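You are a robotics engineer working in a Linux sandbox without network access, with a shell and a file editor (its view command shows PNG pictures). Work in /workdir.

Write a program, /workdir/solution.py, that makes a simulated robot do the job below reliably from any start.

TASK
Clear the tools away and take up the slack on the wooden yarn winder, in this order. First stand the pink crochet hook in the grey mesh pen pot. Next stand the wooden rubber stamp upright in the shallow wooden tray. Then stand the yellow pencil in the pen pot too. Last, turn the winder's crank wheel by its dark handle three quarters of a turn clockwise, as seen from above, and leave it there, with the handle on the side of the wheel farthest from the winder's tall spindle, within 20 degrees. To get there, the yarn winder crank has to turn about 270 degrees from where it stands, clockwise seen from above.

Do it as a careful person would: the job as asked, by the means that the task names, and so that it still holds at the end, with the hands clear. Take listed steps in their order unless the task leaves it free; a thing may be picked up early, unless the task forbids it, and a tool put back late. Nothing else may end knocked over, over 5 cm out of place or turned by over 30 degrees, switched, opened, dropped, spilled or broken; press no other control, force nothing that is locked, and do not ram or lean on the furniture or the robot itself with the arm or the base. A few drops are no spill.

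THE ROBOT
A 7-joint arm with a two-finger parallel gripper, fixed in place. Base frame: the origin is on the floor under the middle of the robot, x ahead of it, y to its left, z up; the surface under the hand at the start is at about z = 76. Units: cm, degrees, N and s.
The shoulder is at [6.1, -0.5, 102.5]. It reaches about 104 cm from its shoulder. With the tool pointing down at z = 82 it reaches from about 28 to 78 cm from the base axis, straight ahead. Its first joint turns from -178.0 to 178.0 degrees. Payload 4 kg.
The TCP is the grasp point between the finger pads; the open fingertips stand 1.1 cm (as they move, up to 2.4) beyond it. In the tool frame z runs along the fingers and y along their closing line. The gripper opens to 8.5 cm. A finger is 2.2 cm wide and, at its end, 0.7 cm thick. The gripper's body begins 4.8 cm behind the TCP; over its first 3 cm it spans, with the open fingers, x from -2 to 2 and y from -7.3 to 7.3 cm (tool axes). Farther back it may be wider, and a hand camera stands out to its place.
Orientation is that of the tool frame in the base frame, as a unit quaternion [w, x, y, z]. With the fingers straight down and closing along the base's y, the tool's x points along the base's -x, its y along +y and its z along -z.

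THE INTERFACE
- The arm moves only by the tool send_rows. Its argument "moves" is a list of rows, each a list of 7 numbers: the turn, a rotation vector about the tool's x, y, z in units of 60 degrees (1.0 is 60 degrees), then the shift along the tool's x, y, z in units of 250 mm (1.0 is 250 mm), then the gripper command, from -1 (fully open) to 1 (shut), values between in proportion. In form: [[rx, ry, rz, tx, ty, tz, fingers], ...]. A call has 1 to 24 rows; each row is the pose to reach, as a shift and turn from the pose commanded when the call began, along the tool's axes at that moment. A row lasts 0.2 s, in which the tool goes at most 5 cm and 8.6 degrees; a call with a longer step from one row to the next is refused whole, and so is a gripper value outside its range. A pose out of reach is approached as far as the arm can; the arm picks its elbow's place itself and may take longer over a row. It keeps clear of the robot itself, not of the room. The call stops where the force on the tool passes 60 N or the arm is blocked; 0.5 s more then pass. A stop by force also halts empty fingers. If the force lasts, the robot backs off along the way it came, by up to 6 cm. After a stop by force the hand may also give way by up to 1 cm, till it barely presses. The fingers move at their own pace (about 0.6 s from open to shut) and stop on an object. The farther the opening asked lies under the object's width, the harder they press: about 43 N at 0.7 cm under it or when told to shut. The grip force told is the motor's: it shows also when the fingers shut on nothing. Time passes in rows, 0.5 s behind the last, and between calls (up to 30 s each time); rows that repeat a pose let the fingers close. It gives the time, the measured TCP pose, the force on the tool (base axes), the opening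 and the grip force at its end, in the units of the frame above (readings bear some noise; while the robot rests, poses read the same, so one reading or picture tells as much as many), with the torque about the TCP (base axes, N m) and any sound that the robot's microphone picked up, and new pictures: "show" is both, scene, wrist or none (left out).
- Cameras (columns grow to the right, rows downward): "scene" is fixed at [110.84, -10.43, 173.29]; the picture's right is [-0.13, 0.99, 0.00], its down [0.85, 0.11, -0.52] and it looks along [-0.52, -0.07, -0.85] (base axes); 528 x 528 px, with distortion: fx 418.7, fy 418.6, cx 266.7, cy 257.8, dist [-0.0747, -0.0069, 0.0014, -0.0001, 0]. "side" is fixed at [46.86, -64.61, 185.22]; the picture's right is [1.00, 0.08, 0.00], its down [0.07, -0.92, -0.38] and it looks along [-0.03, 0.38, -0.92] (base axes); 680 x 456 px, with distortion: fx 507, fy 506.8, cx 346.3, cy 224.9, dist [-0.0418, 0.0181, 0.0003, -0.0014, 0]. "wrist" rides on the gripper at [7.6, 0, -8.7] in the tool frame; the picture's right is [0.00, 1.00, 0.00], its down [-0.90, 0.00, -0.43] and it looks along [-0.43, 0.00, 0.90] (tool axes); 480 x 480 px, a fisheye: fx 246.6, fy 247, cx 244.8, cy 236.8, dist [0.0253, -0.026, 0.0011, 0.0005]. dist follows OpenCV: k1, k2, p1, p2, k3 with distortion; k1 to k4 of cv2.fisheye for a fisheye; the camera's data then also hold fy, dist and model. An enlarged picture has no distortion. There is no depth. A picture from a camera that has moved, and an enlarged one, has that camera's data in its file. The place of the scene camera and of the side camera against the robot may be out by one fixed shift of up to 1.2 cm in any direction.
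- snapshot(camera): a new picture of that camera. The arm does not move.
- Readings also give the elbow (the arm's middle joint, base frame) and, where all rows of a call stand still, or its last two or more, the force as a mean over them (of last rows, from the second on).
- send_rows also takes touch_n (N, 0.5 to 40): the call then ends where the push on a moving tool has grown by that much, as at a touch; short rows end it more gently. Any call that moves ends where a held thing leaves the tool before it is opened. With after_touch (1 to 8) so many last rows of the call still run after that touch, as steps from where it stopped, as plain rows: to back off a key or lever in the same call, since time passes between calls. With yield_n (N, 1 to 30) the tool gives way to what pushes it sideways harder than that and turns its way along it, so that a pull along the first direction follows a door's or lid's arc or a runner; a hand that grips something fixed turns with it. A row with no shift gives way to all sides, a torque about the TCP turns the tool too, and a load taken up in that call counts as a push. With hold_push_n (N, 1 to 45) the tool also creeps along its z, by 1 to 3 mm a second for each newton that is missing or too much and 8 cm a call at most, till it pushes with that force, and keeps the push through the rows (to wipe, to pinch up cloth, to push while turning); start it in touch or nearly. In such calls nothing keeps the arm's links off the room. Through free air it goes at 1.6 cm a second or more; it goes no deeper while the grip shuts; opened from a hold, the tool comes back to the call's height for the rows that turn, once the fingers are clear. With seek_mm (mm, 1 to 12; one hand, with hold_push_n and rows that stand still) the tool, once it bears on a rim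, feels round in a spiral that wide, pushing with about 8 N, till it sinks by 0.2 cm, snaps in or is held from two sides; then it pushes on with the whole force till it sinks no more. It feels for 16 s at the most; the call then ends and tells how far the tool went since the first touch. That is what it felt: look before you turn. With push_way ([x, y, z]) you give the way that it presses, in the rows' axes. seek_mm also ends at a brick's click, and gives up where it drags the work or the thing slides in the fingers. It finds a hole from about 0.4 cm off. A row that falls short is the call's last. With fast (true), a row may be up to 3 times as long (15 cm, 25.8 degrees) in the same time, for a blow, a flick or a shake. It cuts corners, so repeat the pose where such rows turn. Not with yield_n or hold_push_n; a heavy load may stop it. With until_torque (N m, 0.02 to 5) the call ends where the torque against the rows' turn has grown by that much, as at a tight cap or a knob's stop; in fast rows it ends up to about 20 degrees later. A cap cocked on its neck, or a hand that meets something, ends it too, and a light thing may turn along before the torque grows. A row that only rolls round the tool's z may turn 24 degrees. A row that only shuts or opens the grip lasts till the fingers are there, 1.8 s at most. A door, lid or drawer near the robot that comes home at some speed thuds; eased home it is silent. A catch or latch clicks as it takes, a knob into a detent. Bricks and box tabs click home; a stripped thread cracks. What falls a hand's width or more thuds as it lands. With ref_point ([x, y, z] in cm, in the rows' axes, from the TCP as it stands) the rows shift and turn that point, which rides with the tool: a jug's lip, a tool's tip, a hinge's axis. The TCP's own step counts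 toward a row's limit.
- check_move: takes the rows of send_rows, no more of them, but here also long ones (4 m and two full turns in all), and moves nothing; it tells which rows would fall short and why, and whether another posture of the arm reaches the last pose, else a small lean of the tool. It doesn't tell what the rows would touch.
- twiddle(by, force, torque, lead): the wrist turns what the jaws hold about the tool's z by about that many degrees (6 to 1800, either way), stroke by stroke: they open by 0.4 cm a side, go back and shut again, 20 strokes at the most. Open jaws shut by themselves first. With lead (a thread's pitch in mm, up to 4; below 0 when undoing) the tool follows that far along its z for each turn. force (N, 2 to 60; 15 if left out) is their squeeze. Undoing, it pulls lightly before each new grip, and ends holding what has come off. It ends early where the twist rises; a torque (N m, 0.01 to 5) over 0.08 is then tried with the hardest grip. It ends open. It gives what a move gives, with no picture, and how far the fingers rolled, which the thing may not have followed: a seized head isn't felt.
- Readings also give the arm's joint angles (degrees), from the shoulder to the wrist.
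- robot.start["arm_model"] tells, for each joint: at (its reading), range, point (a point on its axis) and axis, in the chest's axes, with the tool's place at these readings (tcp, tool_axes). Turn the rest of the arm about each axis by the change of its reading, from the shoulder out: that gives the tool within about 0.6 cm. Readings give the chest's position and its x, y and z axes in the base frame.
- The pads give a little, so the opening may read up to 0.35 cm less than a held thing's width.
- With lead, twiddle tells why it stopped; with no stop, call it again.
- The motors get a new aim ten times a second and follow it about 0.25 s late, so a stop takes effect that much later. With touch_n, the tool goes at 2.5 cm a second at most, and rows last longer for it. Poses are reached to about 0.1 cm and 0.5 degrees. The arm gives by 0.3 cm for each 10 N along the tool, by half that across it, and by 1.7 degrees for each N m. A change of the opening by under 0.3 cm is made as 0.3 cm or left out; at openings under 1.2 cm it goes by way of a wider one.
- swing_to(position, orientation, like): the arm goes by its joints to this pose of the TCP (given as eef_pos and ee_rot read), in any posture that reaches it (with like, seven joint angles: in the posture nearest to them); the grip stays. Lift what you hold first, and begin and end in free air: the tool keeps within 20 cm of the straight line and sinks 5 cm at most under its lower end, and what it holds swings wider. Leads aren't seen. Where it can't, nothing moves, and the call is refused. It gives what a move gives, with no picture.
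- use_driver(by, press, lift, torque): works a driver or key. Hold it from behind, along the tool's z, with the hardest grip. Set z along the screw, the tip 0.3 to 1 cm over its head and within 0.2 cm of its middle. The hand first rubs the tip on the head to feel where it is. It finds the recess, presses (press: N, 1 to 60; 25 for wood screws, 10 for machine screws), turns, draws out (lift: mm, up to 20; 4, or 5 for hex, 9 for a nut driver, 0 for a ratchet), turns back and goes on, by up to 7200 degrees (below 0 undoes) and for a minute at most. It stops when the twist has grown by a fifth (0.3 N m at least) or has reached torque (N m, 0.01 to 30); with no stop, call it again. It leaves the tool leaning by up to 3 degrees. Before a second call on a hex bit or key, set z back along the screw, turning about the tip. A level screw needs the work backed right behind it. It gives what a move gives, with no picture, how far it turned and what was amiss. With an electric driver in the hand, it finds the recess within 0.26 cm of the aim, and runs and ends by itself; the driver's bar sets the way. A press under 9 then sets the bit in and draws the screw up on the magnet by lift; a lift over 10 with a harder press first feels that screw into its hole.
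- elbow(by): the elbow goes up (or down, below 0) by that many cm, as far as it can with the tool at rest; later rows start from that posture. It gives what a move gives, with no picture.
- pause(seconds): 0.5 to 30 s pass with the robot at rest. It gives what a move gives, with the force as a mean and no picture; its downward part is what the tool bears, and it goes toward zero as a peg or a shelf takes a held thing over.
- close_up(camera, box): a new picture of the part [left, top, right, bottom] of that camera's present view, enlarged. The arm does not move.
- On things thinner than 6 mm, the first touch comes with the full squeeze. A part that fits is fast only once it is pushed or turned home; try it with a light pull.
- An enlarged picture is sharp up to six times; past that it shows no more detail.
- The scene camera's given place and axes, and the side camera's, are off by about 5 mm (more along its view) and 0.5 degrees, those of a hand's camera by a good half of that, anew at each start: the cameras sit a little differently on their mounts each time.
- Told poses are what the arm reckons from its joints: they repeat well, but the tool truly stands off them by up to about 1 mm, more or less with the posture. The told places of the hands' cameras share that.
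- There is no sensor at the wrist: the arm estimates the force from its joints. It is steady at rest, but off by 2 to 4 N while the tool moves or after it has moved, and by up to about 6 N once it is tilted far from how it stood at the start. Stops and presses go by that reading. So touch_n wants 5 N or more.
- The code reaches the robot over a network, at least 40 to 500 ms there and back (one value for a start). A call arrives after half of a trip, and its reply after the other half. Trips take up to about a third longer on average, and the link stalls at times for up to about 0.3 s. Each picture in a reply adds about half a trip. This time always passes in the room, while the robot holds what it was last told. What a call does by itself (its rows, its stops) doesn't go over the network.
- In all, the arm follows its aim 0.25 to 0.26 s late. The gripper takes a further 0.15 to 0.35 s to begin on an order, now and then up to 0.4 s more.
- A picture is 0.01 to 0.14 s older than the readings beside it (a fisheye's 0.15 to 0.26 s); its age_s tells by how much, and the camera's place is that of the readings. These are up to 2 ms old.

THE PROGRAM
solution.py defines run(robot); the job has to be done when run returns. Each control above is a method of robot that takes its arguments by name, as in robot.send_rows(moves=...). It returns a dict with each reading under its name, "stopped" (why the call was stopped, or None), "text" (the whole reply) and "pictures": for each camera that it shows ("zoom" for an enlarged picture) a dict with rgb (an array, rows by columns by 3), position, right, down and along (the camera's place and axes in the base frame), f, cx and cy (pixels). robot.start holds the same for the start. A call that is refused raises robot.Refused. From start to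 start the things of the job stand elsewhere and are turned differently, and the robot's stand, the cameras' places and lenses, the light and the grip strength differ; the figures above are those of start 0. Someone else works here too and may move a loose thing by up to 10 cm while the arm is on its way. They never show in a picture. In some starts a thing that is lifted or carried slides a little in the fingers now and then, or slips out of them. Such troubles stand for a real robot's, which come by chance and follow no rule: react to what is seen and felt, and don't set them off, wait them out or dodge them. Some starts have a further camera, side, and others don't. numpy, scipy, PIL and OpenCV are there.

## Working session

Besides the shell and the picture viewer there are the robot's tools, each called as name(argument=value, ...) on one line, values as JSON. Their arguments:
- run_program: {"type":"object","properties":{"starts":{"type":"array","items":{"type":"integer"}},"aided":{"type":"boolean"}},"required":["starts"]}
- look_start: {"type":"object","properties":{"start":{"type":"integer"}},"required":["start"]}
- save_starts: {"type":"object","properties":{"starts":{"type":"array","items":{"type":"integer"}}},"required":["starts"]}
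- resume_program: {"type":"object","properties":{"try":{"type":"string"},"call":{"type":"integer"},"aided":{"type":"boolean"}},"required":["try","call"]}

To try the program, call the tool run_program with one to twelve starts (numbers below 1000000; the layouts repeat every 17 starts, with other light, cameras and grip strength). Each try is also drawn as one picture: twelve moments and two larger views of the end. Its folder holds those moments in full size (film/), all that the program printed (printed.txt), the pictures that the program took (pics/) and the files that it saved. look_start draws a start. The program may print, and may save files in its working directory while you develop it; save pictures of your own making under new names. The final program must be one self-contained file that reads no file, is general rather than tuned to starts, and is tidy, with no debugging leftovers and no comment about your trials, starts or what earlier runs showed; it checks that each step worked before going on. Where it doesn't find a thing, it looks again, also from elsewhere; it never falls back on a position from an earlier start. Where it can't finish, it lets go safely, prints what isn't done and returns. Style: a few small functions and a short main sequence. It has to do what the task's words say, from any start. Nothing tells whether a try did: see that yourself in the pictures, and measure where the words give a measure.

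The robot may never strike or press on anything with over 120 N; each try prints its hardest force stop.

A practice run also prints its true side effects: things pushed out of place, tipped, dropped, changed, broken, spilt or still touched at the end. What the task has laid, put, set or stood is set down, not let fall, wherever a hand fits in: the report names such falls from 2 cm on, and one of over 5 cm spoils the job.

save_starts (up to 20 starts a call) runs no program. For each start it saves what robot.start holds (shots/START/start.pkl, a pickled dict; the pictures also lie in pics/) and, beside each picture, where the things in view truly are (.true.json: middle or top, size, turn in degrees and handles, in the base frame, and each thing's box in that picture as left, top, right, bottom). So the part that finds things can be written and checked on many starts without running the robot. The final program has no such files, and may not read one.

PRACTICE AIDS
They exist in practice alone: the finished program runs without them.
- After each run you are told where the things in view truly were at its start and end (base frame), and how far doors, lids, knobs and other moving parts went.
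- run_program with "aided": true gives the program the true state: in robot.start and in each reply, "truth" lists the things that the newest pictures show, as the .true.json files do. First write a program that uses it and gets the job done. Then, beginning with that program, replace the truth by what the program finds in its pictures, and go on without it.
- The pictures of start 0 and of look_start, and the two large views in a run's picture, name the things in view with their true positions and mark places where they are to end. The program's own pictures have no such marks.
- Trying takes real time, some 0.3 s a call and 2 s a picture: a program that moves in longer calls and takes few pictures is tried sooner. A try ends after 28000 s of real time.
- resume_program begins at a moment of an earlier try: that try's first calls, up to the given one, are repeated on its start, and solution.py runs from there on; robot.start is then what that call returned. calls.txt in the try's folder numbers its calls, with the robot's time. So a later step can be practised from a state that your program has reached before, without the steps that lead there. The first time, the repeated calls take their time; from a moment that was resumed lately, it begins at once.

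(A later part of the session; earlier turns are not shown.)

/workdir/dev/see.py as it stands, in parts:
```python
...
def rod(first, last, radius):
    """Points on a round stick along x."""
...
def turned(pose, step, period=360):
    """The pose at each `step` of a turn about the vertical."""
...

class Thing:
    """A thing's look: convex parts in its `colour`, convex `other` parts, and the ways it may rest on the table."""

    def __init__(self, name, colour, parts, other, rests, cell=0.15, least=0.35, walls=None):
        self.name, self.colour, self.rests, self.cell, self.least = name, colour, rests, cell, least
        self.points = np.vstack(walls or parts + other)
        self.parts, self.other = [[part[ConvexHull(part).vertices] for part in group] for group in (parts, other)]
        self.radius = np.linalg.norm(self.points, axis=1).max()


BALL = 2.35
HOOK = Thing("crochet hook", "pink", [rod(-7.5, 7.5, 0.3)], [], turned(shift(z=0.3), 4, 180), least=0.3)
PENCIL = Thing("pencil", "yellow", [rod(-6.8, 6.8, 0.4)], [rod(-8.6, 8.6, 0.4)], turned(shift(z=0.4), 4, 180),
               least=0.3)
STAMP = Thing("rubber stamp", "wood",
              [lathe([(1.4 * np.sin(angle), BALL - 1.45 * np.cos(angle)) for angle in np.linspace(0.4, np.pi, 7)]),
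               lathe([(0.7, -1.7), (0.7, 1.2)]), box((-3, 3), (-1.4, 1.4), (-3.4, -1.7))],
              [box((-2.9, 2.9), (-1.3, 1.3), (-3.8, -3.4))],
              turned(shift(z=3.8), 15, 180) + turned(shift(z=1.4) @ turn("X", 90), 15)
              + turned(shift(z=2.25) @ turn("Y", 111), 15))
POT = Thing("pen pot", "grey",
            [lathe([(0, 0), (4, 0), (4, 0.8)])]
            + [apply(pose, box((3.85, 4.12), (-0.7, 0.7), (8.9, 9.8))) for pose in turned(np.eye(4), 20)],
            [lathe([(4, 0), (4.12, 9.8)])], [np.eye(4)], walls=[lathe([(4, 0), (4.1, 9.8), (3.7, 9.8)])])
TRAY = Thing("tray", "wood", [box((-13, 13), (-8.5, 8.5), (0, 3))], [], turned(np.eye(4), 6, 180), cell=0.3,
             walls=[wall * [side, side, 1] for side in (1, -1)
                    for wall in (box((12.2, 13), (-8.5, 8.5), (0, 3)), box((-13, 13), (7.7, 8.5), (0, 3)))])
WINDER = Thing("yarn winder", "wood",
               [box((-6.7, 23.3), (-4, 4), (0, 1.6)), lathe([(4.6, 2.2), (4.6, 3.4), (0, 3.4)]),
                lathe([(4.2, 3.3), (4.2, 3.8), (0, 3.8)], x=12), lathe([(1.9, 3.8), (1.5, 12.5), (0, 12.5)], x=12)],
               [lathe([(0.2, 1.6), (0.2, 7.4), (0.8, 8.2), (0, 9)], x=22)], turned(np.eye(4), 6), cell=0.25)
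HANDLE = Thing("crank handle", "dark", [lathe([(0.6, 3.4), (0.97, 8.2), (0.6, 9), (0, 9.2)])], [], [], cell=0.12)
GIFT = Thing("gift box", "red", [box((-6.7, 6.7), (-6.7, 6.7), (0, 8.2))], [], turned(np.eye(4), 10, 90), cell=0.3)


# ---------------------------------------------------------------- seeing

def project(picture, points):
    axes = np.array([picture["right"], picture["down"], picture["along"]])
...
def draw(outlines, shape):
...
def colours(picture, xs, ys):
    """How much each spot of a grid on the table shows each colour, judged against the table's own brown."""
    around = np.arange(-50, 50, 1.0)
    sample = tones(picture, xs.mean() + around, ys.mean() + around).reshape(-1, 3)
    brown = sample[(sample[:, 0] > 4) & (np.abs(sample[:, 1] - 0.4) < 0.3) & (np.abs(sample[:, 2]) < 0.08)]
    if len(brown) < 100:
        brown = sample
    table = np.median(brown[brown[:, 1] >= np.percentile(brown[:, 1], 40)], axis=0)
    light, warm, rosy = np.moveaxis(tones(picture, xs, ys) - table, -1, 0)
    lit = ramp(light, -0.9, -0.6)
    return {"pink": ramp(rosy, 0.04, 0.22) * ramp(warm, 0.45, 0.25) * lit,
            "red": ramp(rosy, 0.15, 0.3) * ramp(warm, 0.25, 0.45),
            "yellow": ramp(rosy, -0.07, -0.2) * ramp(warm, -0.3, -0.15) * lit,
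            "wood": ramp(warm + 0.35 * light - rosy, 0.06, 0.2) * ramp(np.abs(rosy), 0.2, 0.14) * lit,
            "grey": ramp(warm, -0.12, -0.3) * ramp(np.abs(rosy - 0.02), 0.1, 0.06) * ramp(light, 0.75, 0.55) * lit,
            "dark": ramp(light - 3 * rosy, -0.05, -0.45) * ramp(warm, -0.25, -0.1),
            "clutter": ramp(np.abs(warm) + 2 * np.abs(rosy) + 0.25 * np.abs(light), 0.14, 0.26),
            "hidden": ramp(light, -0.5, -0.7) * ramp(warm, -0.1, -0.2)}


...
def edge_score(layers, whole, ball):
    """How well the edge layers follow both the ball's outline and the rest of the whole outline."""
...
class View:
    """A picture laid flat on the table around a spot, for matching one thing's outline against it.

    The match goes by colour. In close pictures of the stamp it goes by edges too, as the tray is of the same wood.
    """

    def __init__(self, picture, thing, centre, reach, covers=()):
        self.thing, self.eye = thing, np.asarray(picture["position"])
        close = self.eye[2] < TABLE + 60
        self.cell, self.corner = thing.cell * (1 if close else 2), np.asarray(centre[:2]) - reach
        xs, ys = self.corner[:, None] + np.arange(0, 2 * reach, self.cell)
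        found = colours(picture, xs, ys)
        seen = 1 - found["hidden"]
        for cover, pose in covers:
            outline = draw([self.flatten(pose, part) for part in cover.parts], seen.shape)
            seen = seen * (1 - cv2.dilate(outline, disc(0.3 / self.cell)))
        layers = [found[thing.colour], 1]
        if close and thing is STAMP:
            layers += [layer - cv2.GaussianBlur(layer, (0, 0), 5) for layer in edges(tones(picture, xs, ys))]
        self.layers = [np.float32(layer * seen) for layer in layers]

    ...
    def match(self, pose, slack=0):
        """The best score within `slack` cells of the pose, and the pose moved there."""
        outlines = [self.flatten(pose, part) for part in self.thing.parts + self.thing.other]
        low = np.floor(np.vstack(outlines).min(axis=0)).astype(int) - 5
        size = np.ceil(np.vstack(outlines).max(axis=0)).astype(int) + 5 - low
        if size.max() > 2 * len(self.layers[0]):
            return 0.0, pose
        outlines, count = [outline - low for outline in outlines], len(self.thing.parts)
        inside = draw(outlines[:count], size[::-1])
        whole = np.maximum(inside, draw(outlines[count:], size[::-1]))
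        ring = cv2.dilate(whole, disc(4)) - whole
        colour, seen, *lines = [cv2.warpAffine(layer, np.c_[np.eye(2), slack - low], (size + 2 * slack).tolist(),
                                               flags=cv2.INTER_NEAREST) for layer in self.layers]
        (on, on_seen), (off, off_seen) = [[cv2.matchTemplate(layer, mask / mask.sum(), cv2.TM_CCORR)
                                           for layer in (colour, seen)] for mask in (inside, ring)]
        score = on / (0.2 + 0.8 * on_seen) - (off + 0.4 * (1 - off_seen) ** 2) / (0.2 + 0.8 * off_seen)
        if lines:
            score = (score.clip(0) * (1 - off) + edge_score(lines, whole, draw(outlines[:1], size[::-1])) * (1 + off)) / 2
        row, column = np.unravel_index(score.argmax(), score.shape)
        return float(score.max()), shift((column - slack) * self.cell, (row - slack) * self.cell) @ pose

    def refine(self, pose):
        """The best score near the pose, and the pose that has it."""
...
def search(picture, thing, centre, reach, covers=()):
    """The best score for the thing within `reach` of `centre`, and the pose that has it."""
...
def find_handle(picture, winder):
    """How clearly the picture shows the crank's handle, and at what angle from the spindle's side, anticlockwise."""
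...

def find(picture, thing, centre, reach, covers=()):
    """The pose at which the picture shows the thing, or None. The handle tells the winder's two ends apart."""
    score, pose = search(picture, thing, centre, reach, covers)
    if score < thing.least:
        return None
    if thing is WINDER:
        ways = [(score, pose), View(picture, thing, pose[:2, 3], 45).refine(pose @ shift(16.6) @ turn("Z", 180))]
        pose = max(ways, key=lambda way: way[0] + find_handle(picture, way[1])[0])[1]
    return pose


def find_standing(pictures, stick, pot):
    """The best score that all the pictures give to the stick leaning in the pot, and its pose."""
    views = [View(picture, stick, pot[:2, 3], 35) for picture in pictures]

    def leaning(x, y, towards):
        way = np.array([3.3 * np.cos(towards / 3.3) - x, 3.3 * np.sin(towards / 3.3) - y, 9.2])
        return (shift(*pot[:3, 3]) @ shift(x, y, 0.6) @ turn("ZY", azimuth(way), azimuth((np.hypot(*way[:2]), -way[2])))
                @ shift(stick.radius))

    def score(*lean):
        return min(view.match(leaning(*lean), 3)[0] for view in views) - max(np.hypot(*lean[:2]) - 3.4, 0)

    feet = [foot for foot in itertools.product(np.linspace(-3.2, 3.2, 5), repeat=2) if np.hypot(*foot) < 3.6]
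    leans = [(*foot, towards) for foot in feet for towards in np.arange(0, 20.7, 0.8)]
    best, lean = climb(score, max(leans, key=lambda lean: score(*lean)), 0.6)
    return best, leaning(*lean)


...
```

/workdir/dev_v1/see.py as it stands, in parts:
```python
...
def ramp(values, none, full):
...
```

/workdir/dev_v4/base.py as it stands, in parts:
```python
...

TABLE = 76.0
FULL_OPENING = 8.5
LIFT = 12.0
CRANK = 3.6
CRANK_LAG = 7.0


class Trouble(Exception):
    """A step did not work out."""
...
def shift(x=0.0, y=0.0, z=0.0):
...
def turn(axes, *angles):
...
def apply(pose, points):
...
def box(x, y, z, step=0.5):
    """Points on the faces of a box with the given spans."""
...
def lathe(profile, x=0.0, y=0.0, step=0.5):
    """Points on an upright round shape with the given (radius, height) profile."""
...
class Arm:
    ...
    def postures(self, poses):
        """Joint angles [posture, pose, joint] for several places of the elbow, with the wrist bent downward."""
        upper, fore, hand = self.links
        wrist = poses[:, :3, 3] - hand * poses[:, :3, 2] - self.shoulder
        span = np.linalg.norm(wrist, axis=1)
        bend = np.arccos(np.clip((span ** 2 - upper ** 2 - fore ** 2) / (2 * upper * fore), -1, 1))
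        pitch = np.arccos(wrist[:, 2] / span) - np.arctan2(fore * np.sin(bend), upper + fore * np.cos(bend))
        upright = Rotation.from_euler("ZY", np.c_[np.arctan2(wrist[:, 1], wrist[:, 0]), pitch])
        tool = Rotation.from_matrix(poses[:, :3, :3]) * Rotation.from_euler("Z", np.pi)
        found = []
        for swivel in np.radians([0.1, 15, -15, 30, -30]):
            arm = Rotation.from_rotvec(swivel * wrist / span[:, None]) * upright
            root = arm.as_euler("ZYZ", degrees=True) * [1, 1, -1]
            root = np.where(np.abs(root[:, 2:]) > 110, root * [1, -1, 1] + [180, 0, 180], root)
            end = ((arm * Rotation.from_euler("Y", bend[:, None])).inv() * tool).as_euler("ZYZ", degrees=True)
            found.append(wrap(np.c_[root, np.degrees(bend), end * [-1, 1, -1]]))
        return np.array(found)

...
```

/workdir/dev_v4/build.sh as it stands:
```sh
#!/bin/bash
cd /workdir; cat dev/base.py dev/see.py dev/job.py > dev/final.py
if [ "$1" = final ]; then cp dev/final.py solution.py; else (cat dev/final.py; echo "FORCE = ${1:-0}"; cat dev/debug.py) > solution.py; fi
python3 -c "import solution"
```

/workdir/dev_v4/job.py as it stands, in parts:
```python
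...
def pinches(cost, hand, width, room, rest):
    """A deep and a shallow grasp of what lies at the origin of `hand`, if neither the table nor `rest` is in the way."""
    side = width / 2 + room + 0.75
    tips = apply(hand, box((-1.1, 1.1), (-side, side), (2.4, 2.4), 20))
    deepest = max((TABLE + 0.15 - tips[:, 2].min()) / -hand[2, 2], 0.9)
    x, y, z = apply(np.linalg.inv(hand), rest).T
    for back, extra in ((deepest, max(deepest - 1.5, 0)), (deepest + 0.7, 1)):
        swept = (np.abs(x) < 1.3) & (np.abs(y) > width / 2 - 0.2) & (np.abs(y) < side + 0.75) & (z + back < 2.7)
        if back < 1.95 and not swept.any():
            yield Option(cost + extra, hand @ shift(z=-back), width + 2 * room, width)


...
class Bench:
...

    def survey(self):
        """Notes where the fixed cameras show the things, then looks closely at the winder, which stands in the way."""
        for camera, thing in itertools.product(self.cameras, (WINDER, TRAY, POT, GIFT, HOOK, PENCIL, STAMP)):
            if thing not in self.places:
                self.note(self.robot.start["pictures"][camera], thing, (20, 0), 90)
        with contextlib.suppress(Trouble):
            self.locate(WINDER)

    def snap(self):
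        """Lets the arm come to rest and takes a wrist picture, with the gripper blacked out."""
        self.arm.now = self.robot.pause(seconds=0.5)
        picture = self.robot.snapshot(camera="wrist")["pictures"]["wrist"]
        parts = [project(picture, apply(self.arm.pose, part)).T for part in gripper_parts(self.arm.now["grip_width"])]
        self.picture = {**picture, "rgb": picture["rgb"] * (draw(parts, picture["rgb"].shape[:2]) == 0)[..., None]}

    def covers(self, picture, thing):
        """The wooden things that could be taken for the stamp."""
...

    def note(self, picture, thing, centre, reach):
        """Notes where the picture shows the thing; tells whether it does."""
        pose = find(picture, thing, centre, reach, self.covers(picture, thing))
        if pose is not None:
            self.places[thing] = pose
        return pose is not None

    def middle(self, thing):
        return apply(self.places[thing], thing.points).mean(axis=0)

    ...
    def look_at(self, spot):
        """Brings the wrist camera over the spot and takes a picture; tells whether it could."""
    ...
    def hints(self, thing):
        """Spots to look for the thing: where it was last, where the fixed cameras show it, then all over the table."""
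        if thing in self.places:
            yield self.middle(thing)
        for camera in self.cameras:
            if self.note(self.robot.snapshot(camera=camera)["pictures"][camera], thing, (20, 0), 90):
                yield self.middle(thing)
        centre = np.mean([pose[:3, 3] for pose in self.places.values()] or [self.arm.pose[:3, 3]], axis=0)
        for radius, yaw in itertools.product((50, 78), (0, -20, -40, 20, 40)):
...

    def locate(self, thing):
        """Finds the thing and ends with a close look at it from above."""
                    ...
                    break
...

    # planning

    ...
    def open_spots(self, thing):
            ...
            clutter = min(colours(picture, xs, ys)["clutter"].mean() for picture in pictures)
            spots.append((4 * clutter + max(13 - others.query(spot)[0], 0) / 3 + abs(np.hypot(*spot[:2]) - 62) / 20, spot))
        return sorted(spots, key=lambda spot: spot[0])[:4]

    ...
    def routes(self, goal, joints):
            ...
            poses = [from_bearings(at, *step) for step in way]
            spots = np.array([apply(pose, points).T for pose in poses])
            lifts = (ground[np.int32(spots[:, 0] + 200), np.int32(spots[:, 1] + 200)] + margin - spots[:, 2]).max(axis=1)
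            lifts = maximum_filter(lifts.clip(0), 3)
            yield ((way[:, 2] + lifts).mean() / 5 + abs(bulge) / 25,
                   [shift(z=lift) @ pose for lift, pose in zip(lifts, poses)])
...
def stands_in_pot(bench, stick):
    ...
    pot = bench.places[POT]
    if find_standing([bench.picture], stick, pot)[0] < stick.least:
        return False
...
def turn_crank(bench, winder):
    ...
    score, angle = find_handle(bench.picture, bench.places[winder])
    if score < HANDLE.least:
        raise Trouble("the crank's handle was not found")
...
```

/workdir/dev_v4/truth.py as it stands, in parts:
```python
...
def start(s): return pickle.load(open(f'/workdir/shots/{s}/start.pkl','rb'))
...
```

```bash
cd /workdir; python3 - <<'E'
s=open('dev/see.py').read()
s=s.replace('''        seen = 1 - found["hidden"]
''','''        seen = 1 - found["hidden"]
        if thing is POT:
            seen = seen * (1 - np.maximum(found["pink"], found["yellow"]))
''')
open('dev/see.py','w').write(s)
E
time OMP_NUM_THREADS=1 python3 dev/t_pot2.py old
sed -i 's/seen = seen \* (1 - np.maximum(found\["pink"\], found\["yellow"\]))/seen = seen * (1 - cv2.dilate(np.maximum(found["pink"], found["yellow"]), disc(1)))/' dev/see.py; time OMP_NUM_THREADS=1 python3 dev/t_pot2.py old
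```

```text
== old
search 100 med 0.86 err [0.28 0.47 0.7 ] [(0.55, '1711', 152), (0.6, '3411', 116), (0.61, '1235', 210), (0.65, '1711', 104), (0.66, '1711', 26)]
track 79 med 0.74 err [0.28 0.58 1.01] [(0.33, '1702', 172), (0.37, '3412', 402), (0.48, '823', 82), (0.52, '3411', 105), (0.52, '1700', 45)]
false 94 med 0.47 err [0. 0. 0.] [(0.58, '3412', 65), (0.54, '3411', 124), (0.54, '1235', 4), (0.53, '1709', 160), (0.53, '1029', 124)]
scene 17 med 0.79 err [1.21 1.88 2.53] [(0.55, 8, 0), (0.64, 24, 0), (0.65, 10, 0), (0.66, 30, 0), (0.68, 14, 0)]
side 17 med 0.77 err [0.88 1.15 1.2 ] [(0.67, 28, 0), (0.73, 20, 0), (0.75, 6, 0), (0.75, 8, 0), (0.76, 30, 0)]
== old
search 100 med 0.87 err [0.28 0.47 0.7 ] [(0.58, '1711', 152), (0.63, '3411', 116), (0.64, '1235', 210), (0.66, '1711', 104), (0.66, '1711', 26)]
track 79 med 0.74 err [0.27 0.58 1.02] [(0.32, '1702', 172), (0.36, '3412', 402), (0.48, '823', 82), (0.51, '3411', 105), (0.52, '1700', 45)]
false 94 med 0.48 err [0. 0. 0.] [(0.58, '3412', 65), (0.55, '3411', 124), (0.54, '1235', 4), (0.54, '1709', 160), (0.53, '1029', 124)]
scene 17 med 0.79 err [1.25 1.87 2.53] [(0.55, 8, 0), (0.64, 24, 0), (0.65, 10, 0), (0.66, 30, 0), (0.67, 14, 0)]
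side 17 med 0.77 err [0.88 1.14 1.2 ] [(0.67, 28, 0), (0.73, 20, 0), (0.75, 6, 0), (0.75, 8, 0), (0.76, 30, 0)]
real	1m36.171s
user	3m2.610s
sys	0m3.074s

real	1m31.366s
user	2m54.488s
sys	0m2.695s
```

```bash
cd /workdir; python3 - <<'E'
s=open('dev/see.py').read()
old='''"grey": ramp(warm, -0.12, -0.3) * ramp(np.abs(rosy - 0.02), 0.1, 0.06) * ramp(light, 0.75, 0.55) * lit,'''
assert old in s
s=s.replace(old,'''"grey": ramp(warm, -0.12, -0.3) * ramp(np.abs(rosy - 0.02), 0.1, 0.06) * ramp(np.abs(light - 0.1), 0.65, 0.45),''')
open('dev/see.py','w').write(s)
E
time OMP_NUM_THREADS=1 python3 dev/t_pot2.py old
```

```text
== old
search 100 med 0.87 err [0.28 0.47 0.7 ] [(0.64, '1711', 152), (0.71, '1711', 104), (0.72, '1235', 210), (0.72, '3411', 116), (0.72, '1711', 26)]
track 79 med 0.72 err [0.27 0.57 1.01] [(0.29, '1702', 172), (0.33, '3412', 402), (0.42, '823', 82), (0.46, '1235', 24), (0.5, '1132', 82)]
false 94 med 0.45 err [0. 0. 0.] [(0.59, '3412', 65), (0.54, '1235', 4), (0.53, '3411', 124), (0.53, '1029', 124), (0.53, '1709', 160)]
scene 17 med 0.78 err [1.21 1.86 2.54] [(0.53, 8, 0), (0.63, 24, 0), (0.64, 10, 0), (0.64, 30, 0), (0.66, 6, 0)]
side 17 med 0.77 err [0.88 1.15 1.2 ] [(0.73, 20, 0), (0.75, 6, 0), (0.75, 28, 0), (0.75, 8, 0), (0.76, 30, 0)]
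real	1m28.366s
user	2m48.444s
sys	0m2.507s
```

```bash
cd /workdir; grep -h "where it was" runs/01*/log.txt | sort | uniq -c; python3 - <<'E'
s=open('dev/see.py').read()
old=s[s.index('class Thing:'):s.index('# ---------------------------------------------------------------- seeing')]
new='''class Thing:
    """A thing's look: convex `parts` in its colour, convex `other` parts, and the ways it may rest on the table.

    It is matched on a grid of `cell` cm, and a match that scores `sure` or more leaves no doubt.
    """

    def __init__(self, name, colour, parts, other=(), rests=(), cell=0.15, sure=0.4, walls=None):
        self.name, self.colour, self.rests, self.cell, self.sure = name, colour, rests, cell, sure
        self.points = np.vstack(walls or [*parts, *other])
        self.parts, self.other = [[part[ConvexHull(part).vertices] for part in group] for group in (parts, other)]
        self.radius = np.linalg.norm(self.points, axis=1).max()


HOOK = Thing("crochet hook", "pink", [rod(-7.5, 7.5, 0.3)], rests=turned(shift(z=0.3), 4, 180), sure=0.35)
PENCIL = Thing("pencil", "yellow", [rod(-6.8, 6.8, 0.4)], [rod(-8.6, 8.6, 0.4)], turned(shift(z=0.4), 4, 180),
               sure=0.35)
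STAMP = Thing("rubber stamp", "wood",
              [lathe([(1.4 * np.sin(angle), BALL - 1.45 * np.cos(angle)) for angle in np.linspace(0.4, np.pi, 7)]),
               lathe([(0.7, -1.7), (0.7, 1.2)]), box((-3, 3), (-1.4, 1.4), (-3.4, -1.7))],
              [box((-2.9, 2.9), (-1.3, 1.3), (-3.8, -3.4))],
              turned(shift(z=3.8), 15, 180) + turned(shift(z=1.4) @ turn("X", 90), 15)
              + turned(shift(z=2.25) @ turn("Y", 111), 15))
POT = Thing("pen pot", "grey",
            [lathe([(0, 0), (4, 0), (4, 0.8)])]
            + [apply(pose, box((3.85, 4.12), (-0.7, 0.7), (8.9, 9.8))) for pose in turned(np.eye(4), 20)],
            [lathe([(4, 0), (4.12, 9.8)])], [np.eye(4)], sure=0.62, walls=[lathe([(4, 0), (4.1, 9.8), (3.7, 9.8)])])
TRAY = Thing("tray", "wood", [box((-13, 13), (-8.5, 8.5), (0, 3))], rests=turned(np.eye(4), 6, 180), cell=0.3,
             sure=0.55, walls=[wall * [side, side, 1] for side in (1, -1) for wall in
                               (box((12.2, 13), (-8.5, 8.5), (0, 3)), box((-13, 13), (7.7, 8.5), (0, 3)))])
WINDER = Thing("yarn winder", "wood",
               [box((-6.7, 23.3), (-4, 4), (0, 1.6)), lathe([(4.6, 2.2), (4.6, 3.4), (0, 3.4)]),
                lathe([(4.2, 3.3), (4.2, 3.8), (0, 3.8)], x=12), lathe([(1.9, 3.8), (1.5, 12.5), (0, 12.5)], x=12)],
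               [lathe([(0.2, 1.6), (0.2, 7.4), (0.8, 8.2), (0, 9)], x=22)], turned(np.eye(4), 6), cell=0.25, sure=0.55)
HANDLE = Thing("crank handle", "dark", [lathe([(0.6, 3.4), (0.97, 8.2), (0.6, 9), (0, 9.2)])], cell=0.12)
GIFT = Thing("gift box", "red", [box((-6.7, 6.7), (-6.7, 6.7), (0, 8.2))], rests=turned(np.eye(4), 10, 90), cell=0.3)


'''
s=s.replace(old,new)
old=s[s.index('def find(picture'):s.index('def find_standing')]
new='''def find(picture, thing, centre, reach, covers=()):
    """Like `search`, and the handle tells the winder's two ends apart."""
    score, pose = search(picture, thing, centre, reach, covers)
    if thing is WINDER and score > FAINT:
        ways = [(score, pose), View(picture, thing, pose[:2, 3], 45).refine(pose @ shift(16.6) @ turn("Z", 180))]
        pose = max(ways, key=lambda way: way[0] + find_handle(picture, way[1])[0])[1]
    return score, pose


'''
s=s.replace(old,new)
open('dev/see.py','w').write(s)
s=open('dev/base.py').read()
s=s.replace('''TABLE = 76.0
FULL_OPENING = 8.5
LIFT = 12.0
CRANK = 3.6
CRANK_LAG = 7.0
''','''TABLE = 76.0        # height of the table top
FULL_OPENING = 8.5  # of the gripper
LIFT = 12.0         # how far above a grasp the hand arrives
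BALL = 2.35         # from the stamp's middle to the middle of its ball
CRANK = 3.6         # from the wheel's axis to its handle
CRANK_LAG = 7.0     # how far the handle trails the hand that leads it
FAINT = 0.3         # the lowest score that counts as a match
''')
open('dev/base.py','w').write(s)
s=open('dev/job.py').read()
old=s[s.index('    def survey(self):'):s.index('    def snap(self):')]
new='''    def survey(self):
        """Notes where the fixed cameras show the things, then looks closely at the winder, which stands in the way."""
        for thing in (WINDER, TRAY, POT, GIFT, HOOK, PENCIL, STAMP):
            self.note([self.robot.start["pictures"][camera] for camera in self.cameras], thing)
        with contextlib.suppress(Trouble):
            self.locate(WINDER)
            if GIFT not in self.places:
                self.note([self.picture], GIFT, self.middle(WINDER), 25)

'''
s=s.replace(old,new)
old=s[s.index('    def note(self'):s.index('    def middle(self')]
new='''    def note(self, pictures, thing, centre=(20, 0), reach=90):
        """Notes the thing's place from the picture that shows it best; tells the match's score, or 0 without one."""
        score, pose = max((find(picture, thing, centre, reach, self.covers(picture, thing)) for picture in pictures),
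                          key=lambda match: match[0])
        if score < FAINT:
            return 0
        self.places[thing] = pose
        return score

'''
s=s.replace(old,new)
s=s.replace('''            if self.note(self.robot.snapshot(camera=camera)["pictures"][camera], thing, (20, 0), 90):''','''            if self.note([self.robot.snapshot(camera=camera)["pictures"][camera]], thing):''')
old=s[s.index('    def locate(self'):s.index('    # planning')]
new='''    def look_for(self, thing, spot):
        """Looks for the thing around the spot, and again from right above it; tells the match's score, or 0."""
        for reach in (18, 8):
            score = self.look_at(spot) and self.note([self.picture], thing, spot, reach)
            if not score or np.hypot(*(self.middle(thing) - spot)[:2]) < 6:
                return score
            spot = self.middle(thing)
        return 0

    def locate(self, thing):
        """Finds the thing and ends with a close look at it. A doubtful match counts only if there is no better one."""
        doubtful = {}
        for spot in self.hints(thing):
            score = self.look_for(thing, spot)
            if score >= thing.sure:
                return
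            if score:
                doubtful[score] = self.middle(thing)
        if not doubtful or not self.look_for(thing, doubtful[max(doubtful)]):
            raise Trouble(f"the {thing.name} was not found")

'''
s=s.replace(old,new)
s=s.replace('stick.least','FAINT').replace('HANDLE.least','HANDLE.sure')
open('dev/job.py','w').write(s)
E
grep -n least dev/base.py dev/see.py dev/job.py; grep -h "search yarn winder" runs/01[3-7]*/log.txt | awk '{print $4}' | sort -n | head -20 | tr '\n' ' '; echo; grep -h "find_handle" runs/01[3-7]*/log.txt | awk '{print $2}' | sort -n | uniq -c | tr '\n' ' '
```

```text
      1      note the crochet hook is not where it was
      2      note the pen pot is not where it was
      1      note the pen pot is not where it was (0.02)
      1      note the pen pot is not where it was (0.03)
      1      note the pen pot is not where it was (0.08)
      1      note the pen pot is not where it was (0.11)
      1      note the pencil is not where it was (0.23)
      1      note the rubber stamp is not where it was (0.16)
      1      note the tray is not where it was
dev/see.py:109:    dy, dx = np.gradient(np.atleast_3d(cv2.GaussianBlur(image, (0, 0), 0.8)), axis=(0, 1))
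0.58 0.58 0.58 0.59 0.60 0.60 0.60 0.60 0.60 0.61 0.61 0.61 0.61 0.61 0.61 0.61 0.62 0.62 0.62 0.62 
     22 0.00       1 0.07       3 0.13       6 0.14       3 0.15       3 0.16       4 0.17      14 0.18      19 0.19      27 0.20      11 0.21      16 0.22      17 0.23      17 0.24      14 0.25       6 0.26       8 0.27      14 0.28       6 0.29       6 0.30       3 0.31       3 0.32       3 0.33       2 0.34       2 0.35       1 0.37       1 0.40       1 0.42       3 0.45       2 0.48       2 0.49       1 0.50       1 0.51       4 0.53       2 0.54       3 0.55       1 0.56       2 0.57       7 0.58       9 0.59      12 0.60       7 0.61      14 0.62       3 0.63       4 0.64       1 0.65       5 0.66       5 0.67      15 0.68       2 0.69       7 0.70       1 0.71       5 0.72       5 0.73      24 0.74      18 0.75      10 0.76      15 0.77      17 0.78      19 0.79      10 0.80       6 0.81      13 0.82      20 0.83      27 0.84      23 0.85      19 0.86      19 0.87      13 0.88      18 0.89       2 0.91 
```

```bash
cd /workdir; python3 - <<'E'
import glob,re
v=[]
for d in sorted(glob.glob('runs/01[3-8]*')):
    L=[l.strip() for l in open(d+'/log.txt')]
    for i in range(2,len(L)):
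        if all(l.startswith('find_handle') for l in L[i-2:i+1]): v.append((float(L[i].split()[1]),d[-4:],min(float(l.split()[1]) for l in L[i-2:i])))
print(len(v),sorted(v)[:10],sorted(v,key=lambda x:-x[2])[:5])
E
dev/build.sh -1; awk 'length>120{print FILENAME": "FNR}' dev/base.py dev/see.py dev/job.py
```

```text
dev/see.py: 101
dev/see.py: 177
dev/job.py: 26
dev/job.py: 189
dev/job.py: 260Traceback (most recent call last):
  File "<stdin>", line 4, in <module>
FileNotFoundError: [Errno 2] No such file or directory: 'runs/014_start308/log.txt'
```

run_program(starts=[3405,3412], aided=true)

```text
start 3405: the program ran to its end; ended at 537 s after 232 calls; force stops 0; side effects: none; picture: runs/019_start3405/film.png
truly, at the start (base frame, cm): crochet hook middle [43.6, 30.7, 76.3], turned 10.0 degrees; pot top [61.3, 34.7, 76.4], turned -11.0 degrees; rubber stamp middle [69.9, 24.5, 80.0], turned -145.0 degrees; wooden tray top [46.8, 64.9, 76.3], turned 50.0 degrees; pencil middle [40.0, 17.2, 76.4], turned -42.0 degrees; yarn winder crank middle [82.1, 4.5, 79.4], turned to 0.0 degrees (shut 0.0, open 360.0); index card middle [62.5, 19.5, 76.1], turned -87.0 degrees; pen pot middle [61.3, 34.7, 80.9], turned -11.0 degrees; ink pad middle [66.5, 5.0, 76.8], turned -90.0 degrees; loose yarn middle [75.7, 32.9, 77.3]
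truly, at the end (base frame, cm): crochet hook middle [61.5, 35.5, 82.6], turned -88.0 degrees; pot top [61.3, 34.6, 76.4], turned -11.0 degrees; rubber stamp middle [44.3, 62.0, 80.2], turned -129.0 degrees; wooden tray top [46.8, 64.9, 76.3], turned 50.0 degrees; pencil middle [62.4, 36.4, 83.8], turned 97.0 degrees; yarn winder crank middle [82.5, 4.0, 79.4], turned to 267.1 degrees (shut 0.0, open 360.0); yarn winder spindle middle [82.5, 16.5, 83.0], turned to 801.3 degrees (shut 0.0, open 360.0); ink pad middle [66.5, 5.0, 76.8], turned -90.0 degrees; loose yarn middle [76.9, 25.9, 79.4]; index card middle [62.5, 19.5, 76.1], turned -87.0 degrees; pen pot middle [61.3, 34.6, 80.9], turned -11.0 degrees; box lid middle [96.5, 27.5, 83.1], turned -86.0 degrees; gift box middle [96.5, 27.5, 80.1], turned -86.0 degrees; desk lamp middle [109.5, 19.4, 98.8], turned -165.0 degrees; desk lamp switch middle [106.9, 11.2, 78.2], slid to -0.0 (shut 0.0, open 0.2)
truly, parts that move: yarn winder crank turns from 0 (shut) to 360 (open) degrees: 0 at the start, 0 to 267.1 on the way, 267.1 at the end; yarn winder spindle turns from 0 (shut) to 360 (open) degrees: 0 at the start, 0 to 801.3 on the way, 801.3 at the end; kitchen scale tare button slides from 0 (shut) to 2 (open) mm: -0 at the start, -0 to -0 on the way, -0 at the end; desk lamp switch slides from 0 (shut) to 2 (open) mm: -0 at the start, -0 to -0 on the way, -0 at the end; cream second upper arch turns from 0 (shut) to 180 (open) degrees: 168 at the start, 168 to 168 on the way, 168 at the end; cream second lower arch turns from 0 (shut) to 180 (open) degrees: 168 at the start, 168 to 168 on the way, 168 at the end
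Done.

start 3412: the program ran to its end; ended at 503 s after 248 calls; force stops 0; side effects: none; picture: runs/019_start3412/film.png
truly, at the start (base frame, cm): crochet hook middle [35.6, 28.4, 76.3], turned -15.0 degrees; pot top [42.4, 40.3, 76.4], turned 20.0 degrees; rubber stamp middle [82.1, 10.2, 79.8], turned 126.0 degrees; wooden tray top [33.7, 69.1, 76.3], turned -36.0 degrees; pencil middle [30.0, 18.0, 76.4], turned -160.0 degrees; yarn winder crank middle [72.1, 4.5, 79.4], turned to 0.0 degrees (shut 0.0, open 360.0); pen pot middle [42.4, 40.3, 80.9], turned 20.0 degrees; index card middle [52.5, 19.5, 76.1], turned -87.0 degrees; loose yarn middle [65.7, 32.9, 77.3]; yarn winder spindle middle [72.5, 16.5, 83.0], turned to 0.0 degrees (shut 0.0, open 360.0); ink pad middle [56.5, 5.0, 76.8], turned -90.0 degrees; box lid middle [86.5, 27.5, 83.1], turned -86.0 degrees; gift box middle [86.5, 27.5, 80.1], turned -86.0 degrees
truly, at the end (base frame, cm): crochet hook middle [42.3, 41.4, 82.8], turned 110.0 degrees; pot top [42.4, 40.3, 76.4], turned 20.0 degrees; rubber stamp middle [33.5, 69.0, 80.2], turned 103.0 degrees; wooden tray top [33.7, 69.1, 76.3], turned -36.0 degrees; pencil middle [44.0, 39.8, 83.5], turned 179.0 degrees; yarn winder crank middle [72.6, 4.1, 79.4], turned to 263.1 degrees (shut 0.0, open 360.0); yarn winder spindle middle [72.5, 16.5, 83.0], turned to 789.4 degrees (shut 0.0, open 360.0); loose yarn middle [66.9, 25.9, 79.3]; ink pad middle [56.5, 5.0, 76.8], turned -90.0 degrees; index card middle [52.5, 19.5, 76.1], turned -87.0 degrees; box lid middle [86.5, 27.5, 83.1], turned -86.0 degrees; gift box middle [86.5, 27.5, 80.1], turned -86.0 degrees; desk lamp middle [99.5, 19.4, 98.8], turned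 -165.0 degrees; desk lamp switch middle [96.9, 11.2, 78.2], slid to -0.0 (shut 0.0, open 0.2); kitchen scale tare button middle [88.9, 39.5, 77.9], slid to -0.0 (shut 0.0, open 0.2); pen pot middle [42.4, 40.3, 80.9], turned 20.0 degrees
truly, parts that move: yarn winder crank turns from 0 (shut) to 360 (open) degrees: 0 at the start, 0 to 263.1 on the way, 263.1 at the end; yarn winder spindle turns from 0 (shut) to 360 (open) degrees: 0 at the start, 0 to 789.4 on the way, 789.4 at the end; desk lamp switch slides from 0 (shut) to 2 (open) mm: -0 at the start, -0 to -0 on the way, -0 at the end; kitchen scale tare button slides from 0 (shut) to 2 (open) mm: -0 at the start, -0 to -0 on the way, -0 at the end; cream second upper arch turns from 0 (shut) to 180 (open) degrees: 168 at the start, 168 to 168 on the way, 168 at the end; cream second lower arch turns from 0 (shut) to 180 (open) degrees: 168 at the start, 168 to 168 on the way, 168 at the end
the rubber stamp slipped out
Done.
```

```bash
cd /workdir; head -1 runs/019_*/log.txt; python3 dev/summ.py 019 | cut -c1-1800; python3 - <<'E'
import glob,re,os
v=[]
for d in sorted(glob.glob('runs/01[3-9]*')):
    if not os.path.exists(d+'/log.txt'): continue
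    L=[l.strip() for l in open(d+'/log.txt')]
    for i in range(2,len(L)):
        if all(l.startswith('find_handle') for l in L[i-2:i+1]): v.append((float(L[i].split()[1]),d[-4:],min(float(l.split()[1]) for l in L[i-2:i])))
print(len(v),sorted(v)[:10],sorted(v,key=lambda x:-x[2])[:5])
E
```

```text
==> runs/019_start3405/log.txt <==
      note no side, blind True

==> runs/019_start3412/log.txt <==
      note no side, blind True
== runs/019_start3405
note no side, blind True :search yarn winder none (0.1s) :search tray none (0.0s) :search pen pot none (0.1s) :search gift box none (0.0s) :search crochet hook none (0.1s :search pencil none (0.1s) :search rubber stamp none (0.1s :search yarn winder none (0.0s) 2:see yarn winder 0.09 err[-18.24   2.83] 5:see yarn winder 0.10 err[-16.37   3.4 ] 8:see yarn winder 0.19 err[-14.54 -10.18] 12:see yarn winder 0.31 err[-34.24  47.72] 15:see yarn winder 0.44 err[-38.25  50.73] 18:see yarn winder 0.32 err[-47.98  58.99] 21:see yarn winder 0.45 err[-38.49  50.37] 24:see yarn winder 0.59 err[-0.02 16.86] 27:search pen pot none (0.1s) 31:see pen pot 0.46 err[  1.7  -28.44] 34:see pen pot 0.47 err[  8.02 -29.47] 37:see pen pot 0.39 err[  7.98 -52.27] 40:see pen pot 0.11 err[  2.13 -53.08] 44:see pen pot 0.37 err[  4.2  -62.84] 47:see pen pot 0.04 err[ -0.81 -63.29] 54:search crochet hook none (0.1s 71:grip 0.59 34.2N 74:hand[ 0. -0. -0.] 70 [87.8, 102.3] 82:MOVED crochet hook [61.5, 36.0, 83.4] -> [61.5 36.6 83.2] -90.0 64 DOWN
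 88:search tray none (0.0s) 92:see tray 0.04 err[ 11.62 -41.61] 95:see tray 0.20 err[ 25.43 -48.48] 98:see tray 0.01 err[  0.21 -61.68] 105:search rubber stamp none (0.1s 109:see rubber stamp 0.17 err[-33.16  -9.33] 112:see rubber stamp 0.33 err[-3.47 -2.56] 124:grip 2.81 35.7N 125:hand[-0.1  0.1 -0.2] 3 [80.0, 87.9] DOWN
 133:see rubber stamp 0.45 err[-0.11  0.09] 136:search pencil none (0.1s) 143:see pencil 0.47 err[ 0.32 -0.21] 153:grip 0.76 35.5N 156:hand[ 0.8 -0.   0.3] 42 [80.7, 91.1] 165:MOVED crochet hook [61.6, 36.5, 83.2] -> [61.5 35.5 82.6] -88.0 55 165:MOVED pencil [62.4, 36.3, 84.5] -> [62.4 36.4 83.8] 97.0 63 DOWN
 182:grip 1.87 19.2N crank 2.0 crank 63.8 crank 63.9 193:grip 1.93 17.8N crank 64.0 194:grip 1.87 21.0N crank 125.5 crank 126.3 204:grip 1.93 18.5N crank 127.0 crank 193.1 crank 193.3 215:grip 1.93 18.2N crank 192.7 216:grip 1.93 22.0N crank 230.1 crank 230.2 226:grip 1.84 18.3N crank 230.1 crank 267.0 crank 267.1 note Done.
== runs/019_start3412
note no side, blind True :search yarn winder none (0.0s) :search tray none (0.0s) :search pen pot none (0.1s) :search gift box none (0.0s) :search crochet hook none (0.1s :search pencil none (0.1s) :search rubber stamp none (0.1s :search yarn winder none (0.0s) 2:see yarn winder 0.32 err[-3.14 15.72] 11:see gift box 0.42 err[-0.54 -0.52] 11:search pen pot none (0.1s) 15:see pen pot 0.41 err[ 17.03 -33.84] 18:see pen pot 0.53 err[ 17.68 -34.83] 22:see pen pot 0.43 err[ 23.78 -57.31] 25:see pen pot 0.54 err[ 34.52 -63.32] 28:see pen pot 0.42 err[ 19.93 -67.95] 31:see pen pot 0.00 err[ 13.66 -68.78] 38:search crochet hook none (0.1s 55:grip 0.6 23.4N 58:hand[-0.4  0.3 -0.2] 50 [85.5, 95.6] 67:MOVED crochet hook [41.9, 41.3, 83.7] -> [42.3 41.4 82.8] 110.0 63 DOWN
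 73:search tray none (0.0s) 78:see tray 0.30 err[ 45.39 -48.47] 81:see tray 0.33 err[ 43.2  -50.63] 84:see tray 0.32 err[ 39.58 -56.71] 87:see tray 0.23 err[ 35.54 -65.84] 93:search rubber stamp none (0.1s 97:see rubber stamp 0.23 err[-55.81   5.14] 100:see rubber stamp 0.17 err[-48.22  -2.02] 103:see rubber stamp 0.16 err[-16.19 -14.54] 107:see rubber stamp 0.19 err[-43.23  47.05] 110:see rubber stamp 0.20 err[-57.24  53.47] 113:see rubber stamp 0.17 err[-34.63  45.63] 128:grip 2.83 25.2N 129:hand[-0.   0.1 -0.2] 4 [79.3, 87.4] 130:grip 0.0 20.4N 130:STOP z86.4 stopped in row 6: the held thing left the tool; the commanded pose is  130:hand[-7.1  8.9  0.1] 0 [76.0, 83.6] note the rubber stamp slipped out 151:grip 2.76 25.1N 152:hand[-0.2  0.   0.2] 3 [79.7, 87.7] DOWN
 163:search pencil none (0.1s) 181:grip 0.72 24.4N 184:hand[-0.4  0.2 -0.2] 71 [88.6, 105.1] 192:MOVED pencil [43.3, 38.5, 84.5] -> [44. 39.8 83.5] 179.0 67 DOWN
 209:grip 1.87 20.1N crank 60.7 crank 61.3 220:grip 1.92 19.7N crank 126.2 crank 126.5 231:grip 1.87 19.7N crank 125.3 crank 191.4 crank 191.6 242:grip 1.85 20.2N crank 190.4 crank 262.2 crank 263.1 note Done.
201 [(0.45, 't308', 0.33), (0.48, '1700', 0.28), (0.49, 't823', 0.17), (0.53, '1132', 0.2), (0.53, '1702', 0.0), (0.55, 't102', 0.15), (0.56, '3414', 0.21), (0.57, 't205', 0.26), (0.58, '1703', 0.25), (0.58, '1708', 0.2)] [(0.77, '1700', 0.35), (0.9, '3412', 0.35), (0.61, '3412', 0.35), (0.63, '3412', 0.35), (0.85, '3412', 0.35)]
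```

View /workdir/runs/019_start3412/film.png

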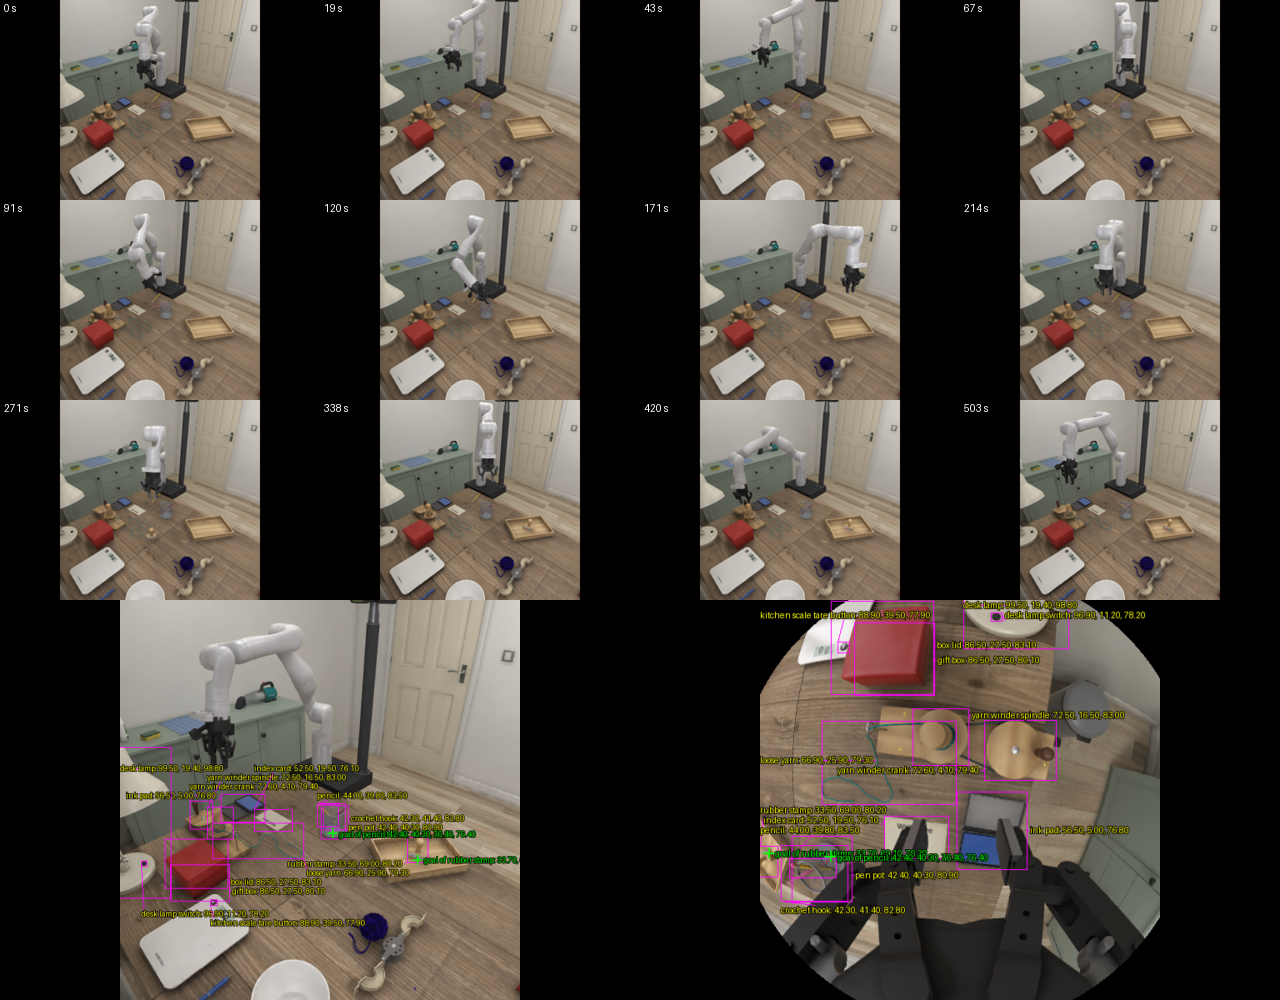

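```bash
cd /workdir; python3 - <<'E'
def sub(f,pairs):
    s=open(f).read()
    for a,b in pairs:
        assert s.count(a)==1,(f,a,s.count(a))
        s=s.replace(a,b)
    open(f,'w').write(s)
sub('dev/see.py',[
('''            "grey": ramp(warm, -0.12, -0.3) * ramp(np.abs(rosy - 0.02), 0.1, 0.06) * ramp(np.abs(light - 0.1), 0.65, 0.45),
''','''            "grey": (ramp(warm, -0.12, -0.3) * ramp(np.abs(rosy - 0.02), 0.1, 0.06)
                     * ramp(np.abs(light - 0.1), 0.65, 0.45)),
'''),
('''            score = (score.clip(0) * (1 - off) + edge_score(lines, whole, draw(outlines[:1], size[::-1])) * (1 + off)) / 2
''','''            ball = draw(outlines[:1], size[::-1])
            score = (score.clip(0) * (1 - off) + edge_score(lines, whole, ball) * (1 + off)) / 2
'''),
('''    The match goes by colour. In close pictures of the stamp it goes by edges too, as the tray is of the same wood.
''','''    The match goes by colour and leaves out what is hidden, such as the pot's floor under the sticks.
    In close pictures of the stamp it goes by edges too, as the tray is of the same wood.
'''),
])
sub('dev/job.py',[
('''    """A deep and a shallow grasp of what lies at the origin of `hand`, if neither the table nor `rest` is in the way."""''',
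 '''    """A deep and a shallow grasp of what lies at the origin of `hand`, unless the table or `rest` is in the way."""'''),
('''            spots.append((4 * clutter + max(13 - others.query(spot)[0], 0) / 3 + abs(np.hypot(*spot[:2]) - 62) / 20, spot))
''','''            nearness = max(13 - others.query(spot)[0], 0)
            spots.append((4 * clutter + nearness / 3 + abs(np.hypot(*spot[:2]) - 62) / 20, spot))
'''),
('''            spots = np.array([apply(pose, points).T for pose in poses])
            lifts = (ground[np.int32(spots[:, 0] + 200), np.int32(spots[:, 1] + 200)] + margin - spots[:, 2]).max(axis=1)
            lifts = maximum_filter(lifts.clip(0), 3)
''','''            x, y, z = np.stack([apply(pose, points).T for pose in poses], axis=1)
            lifts = maximum_filter((ground[np.int32(x + 200), np.int32(y + 200)] + margin - z).max(axis=1).clip(0), 3)
'''),
])
sub('dev/base.py',[
('''        upright = Rotation.from_euler("ZY", np.c_[np.arctan2(wrist[:, 1], wrist[:, 0]), pitch])''','''        elbow_up = Rotation.from_euler("ZY", np.c_[np.arctan2(wrist[:, 1], wrist[:, 0]), pitch])'''),
('''wrist / span[:, None]) * upright''','''wrist / span[:, None]) * elbow_up'''),
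])
E
dev/build.sh final; awk 'length>120{print FILENAME": "FNR}' solution.py; python3 -m pyflakes solution.py; python3 - <<'E'
import ast,re,collections
s=open('/workdir/solution.py').read(); t=ast.parse(s)
names=[n.name for n in ast.walk(t) if isinstance(n,(ast.FunctionDef,ast.ClassDef))]+[a.asname or a.name for n in ast.walk(t) if isinstance(n,(ast.Import,ast.ImportFrom)) for a in n.names]+[x.id for n in t.body if isinstance(n,ast.Assign) for x in n.targets]
print('unused',[n for n in names if len(re.findall(r'\b'+n+r'\b',s))<2])
print(len(s.split('\n')),'lines; longest functions',sorted([(n.end_lineno-n.lineno+1,n.name) for n in ast.walk(t) if isinstance(n,ast.FunctionDef)])[-6:])
print('truth' in s,'open(' in s)
E
md5sum solution.py
```

```text
unused ['run']
942 lines; longest functions [(19, 'plan'), (20, 'move'), (21, 'crank_stroke'), (21, 'find_tumbled'), (21, 'match'), (22, 'routes')]
False False
a933d6cb3a6ded06c1d41677d4556c5b  solution.py
python3.13: No module named pyflakes
```

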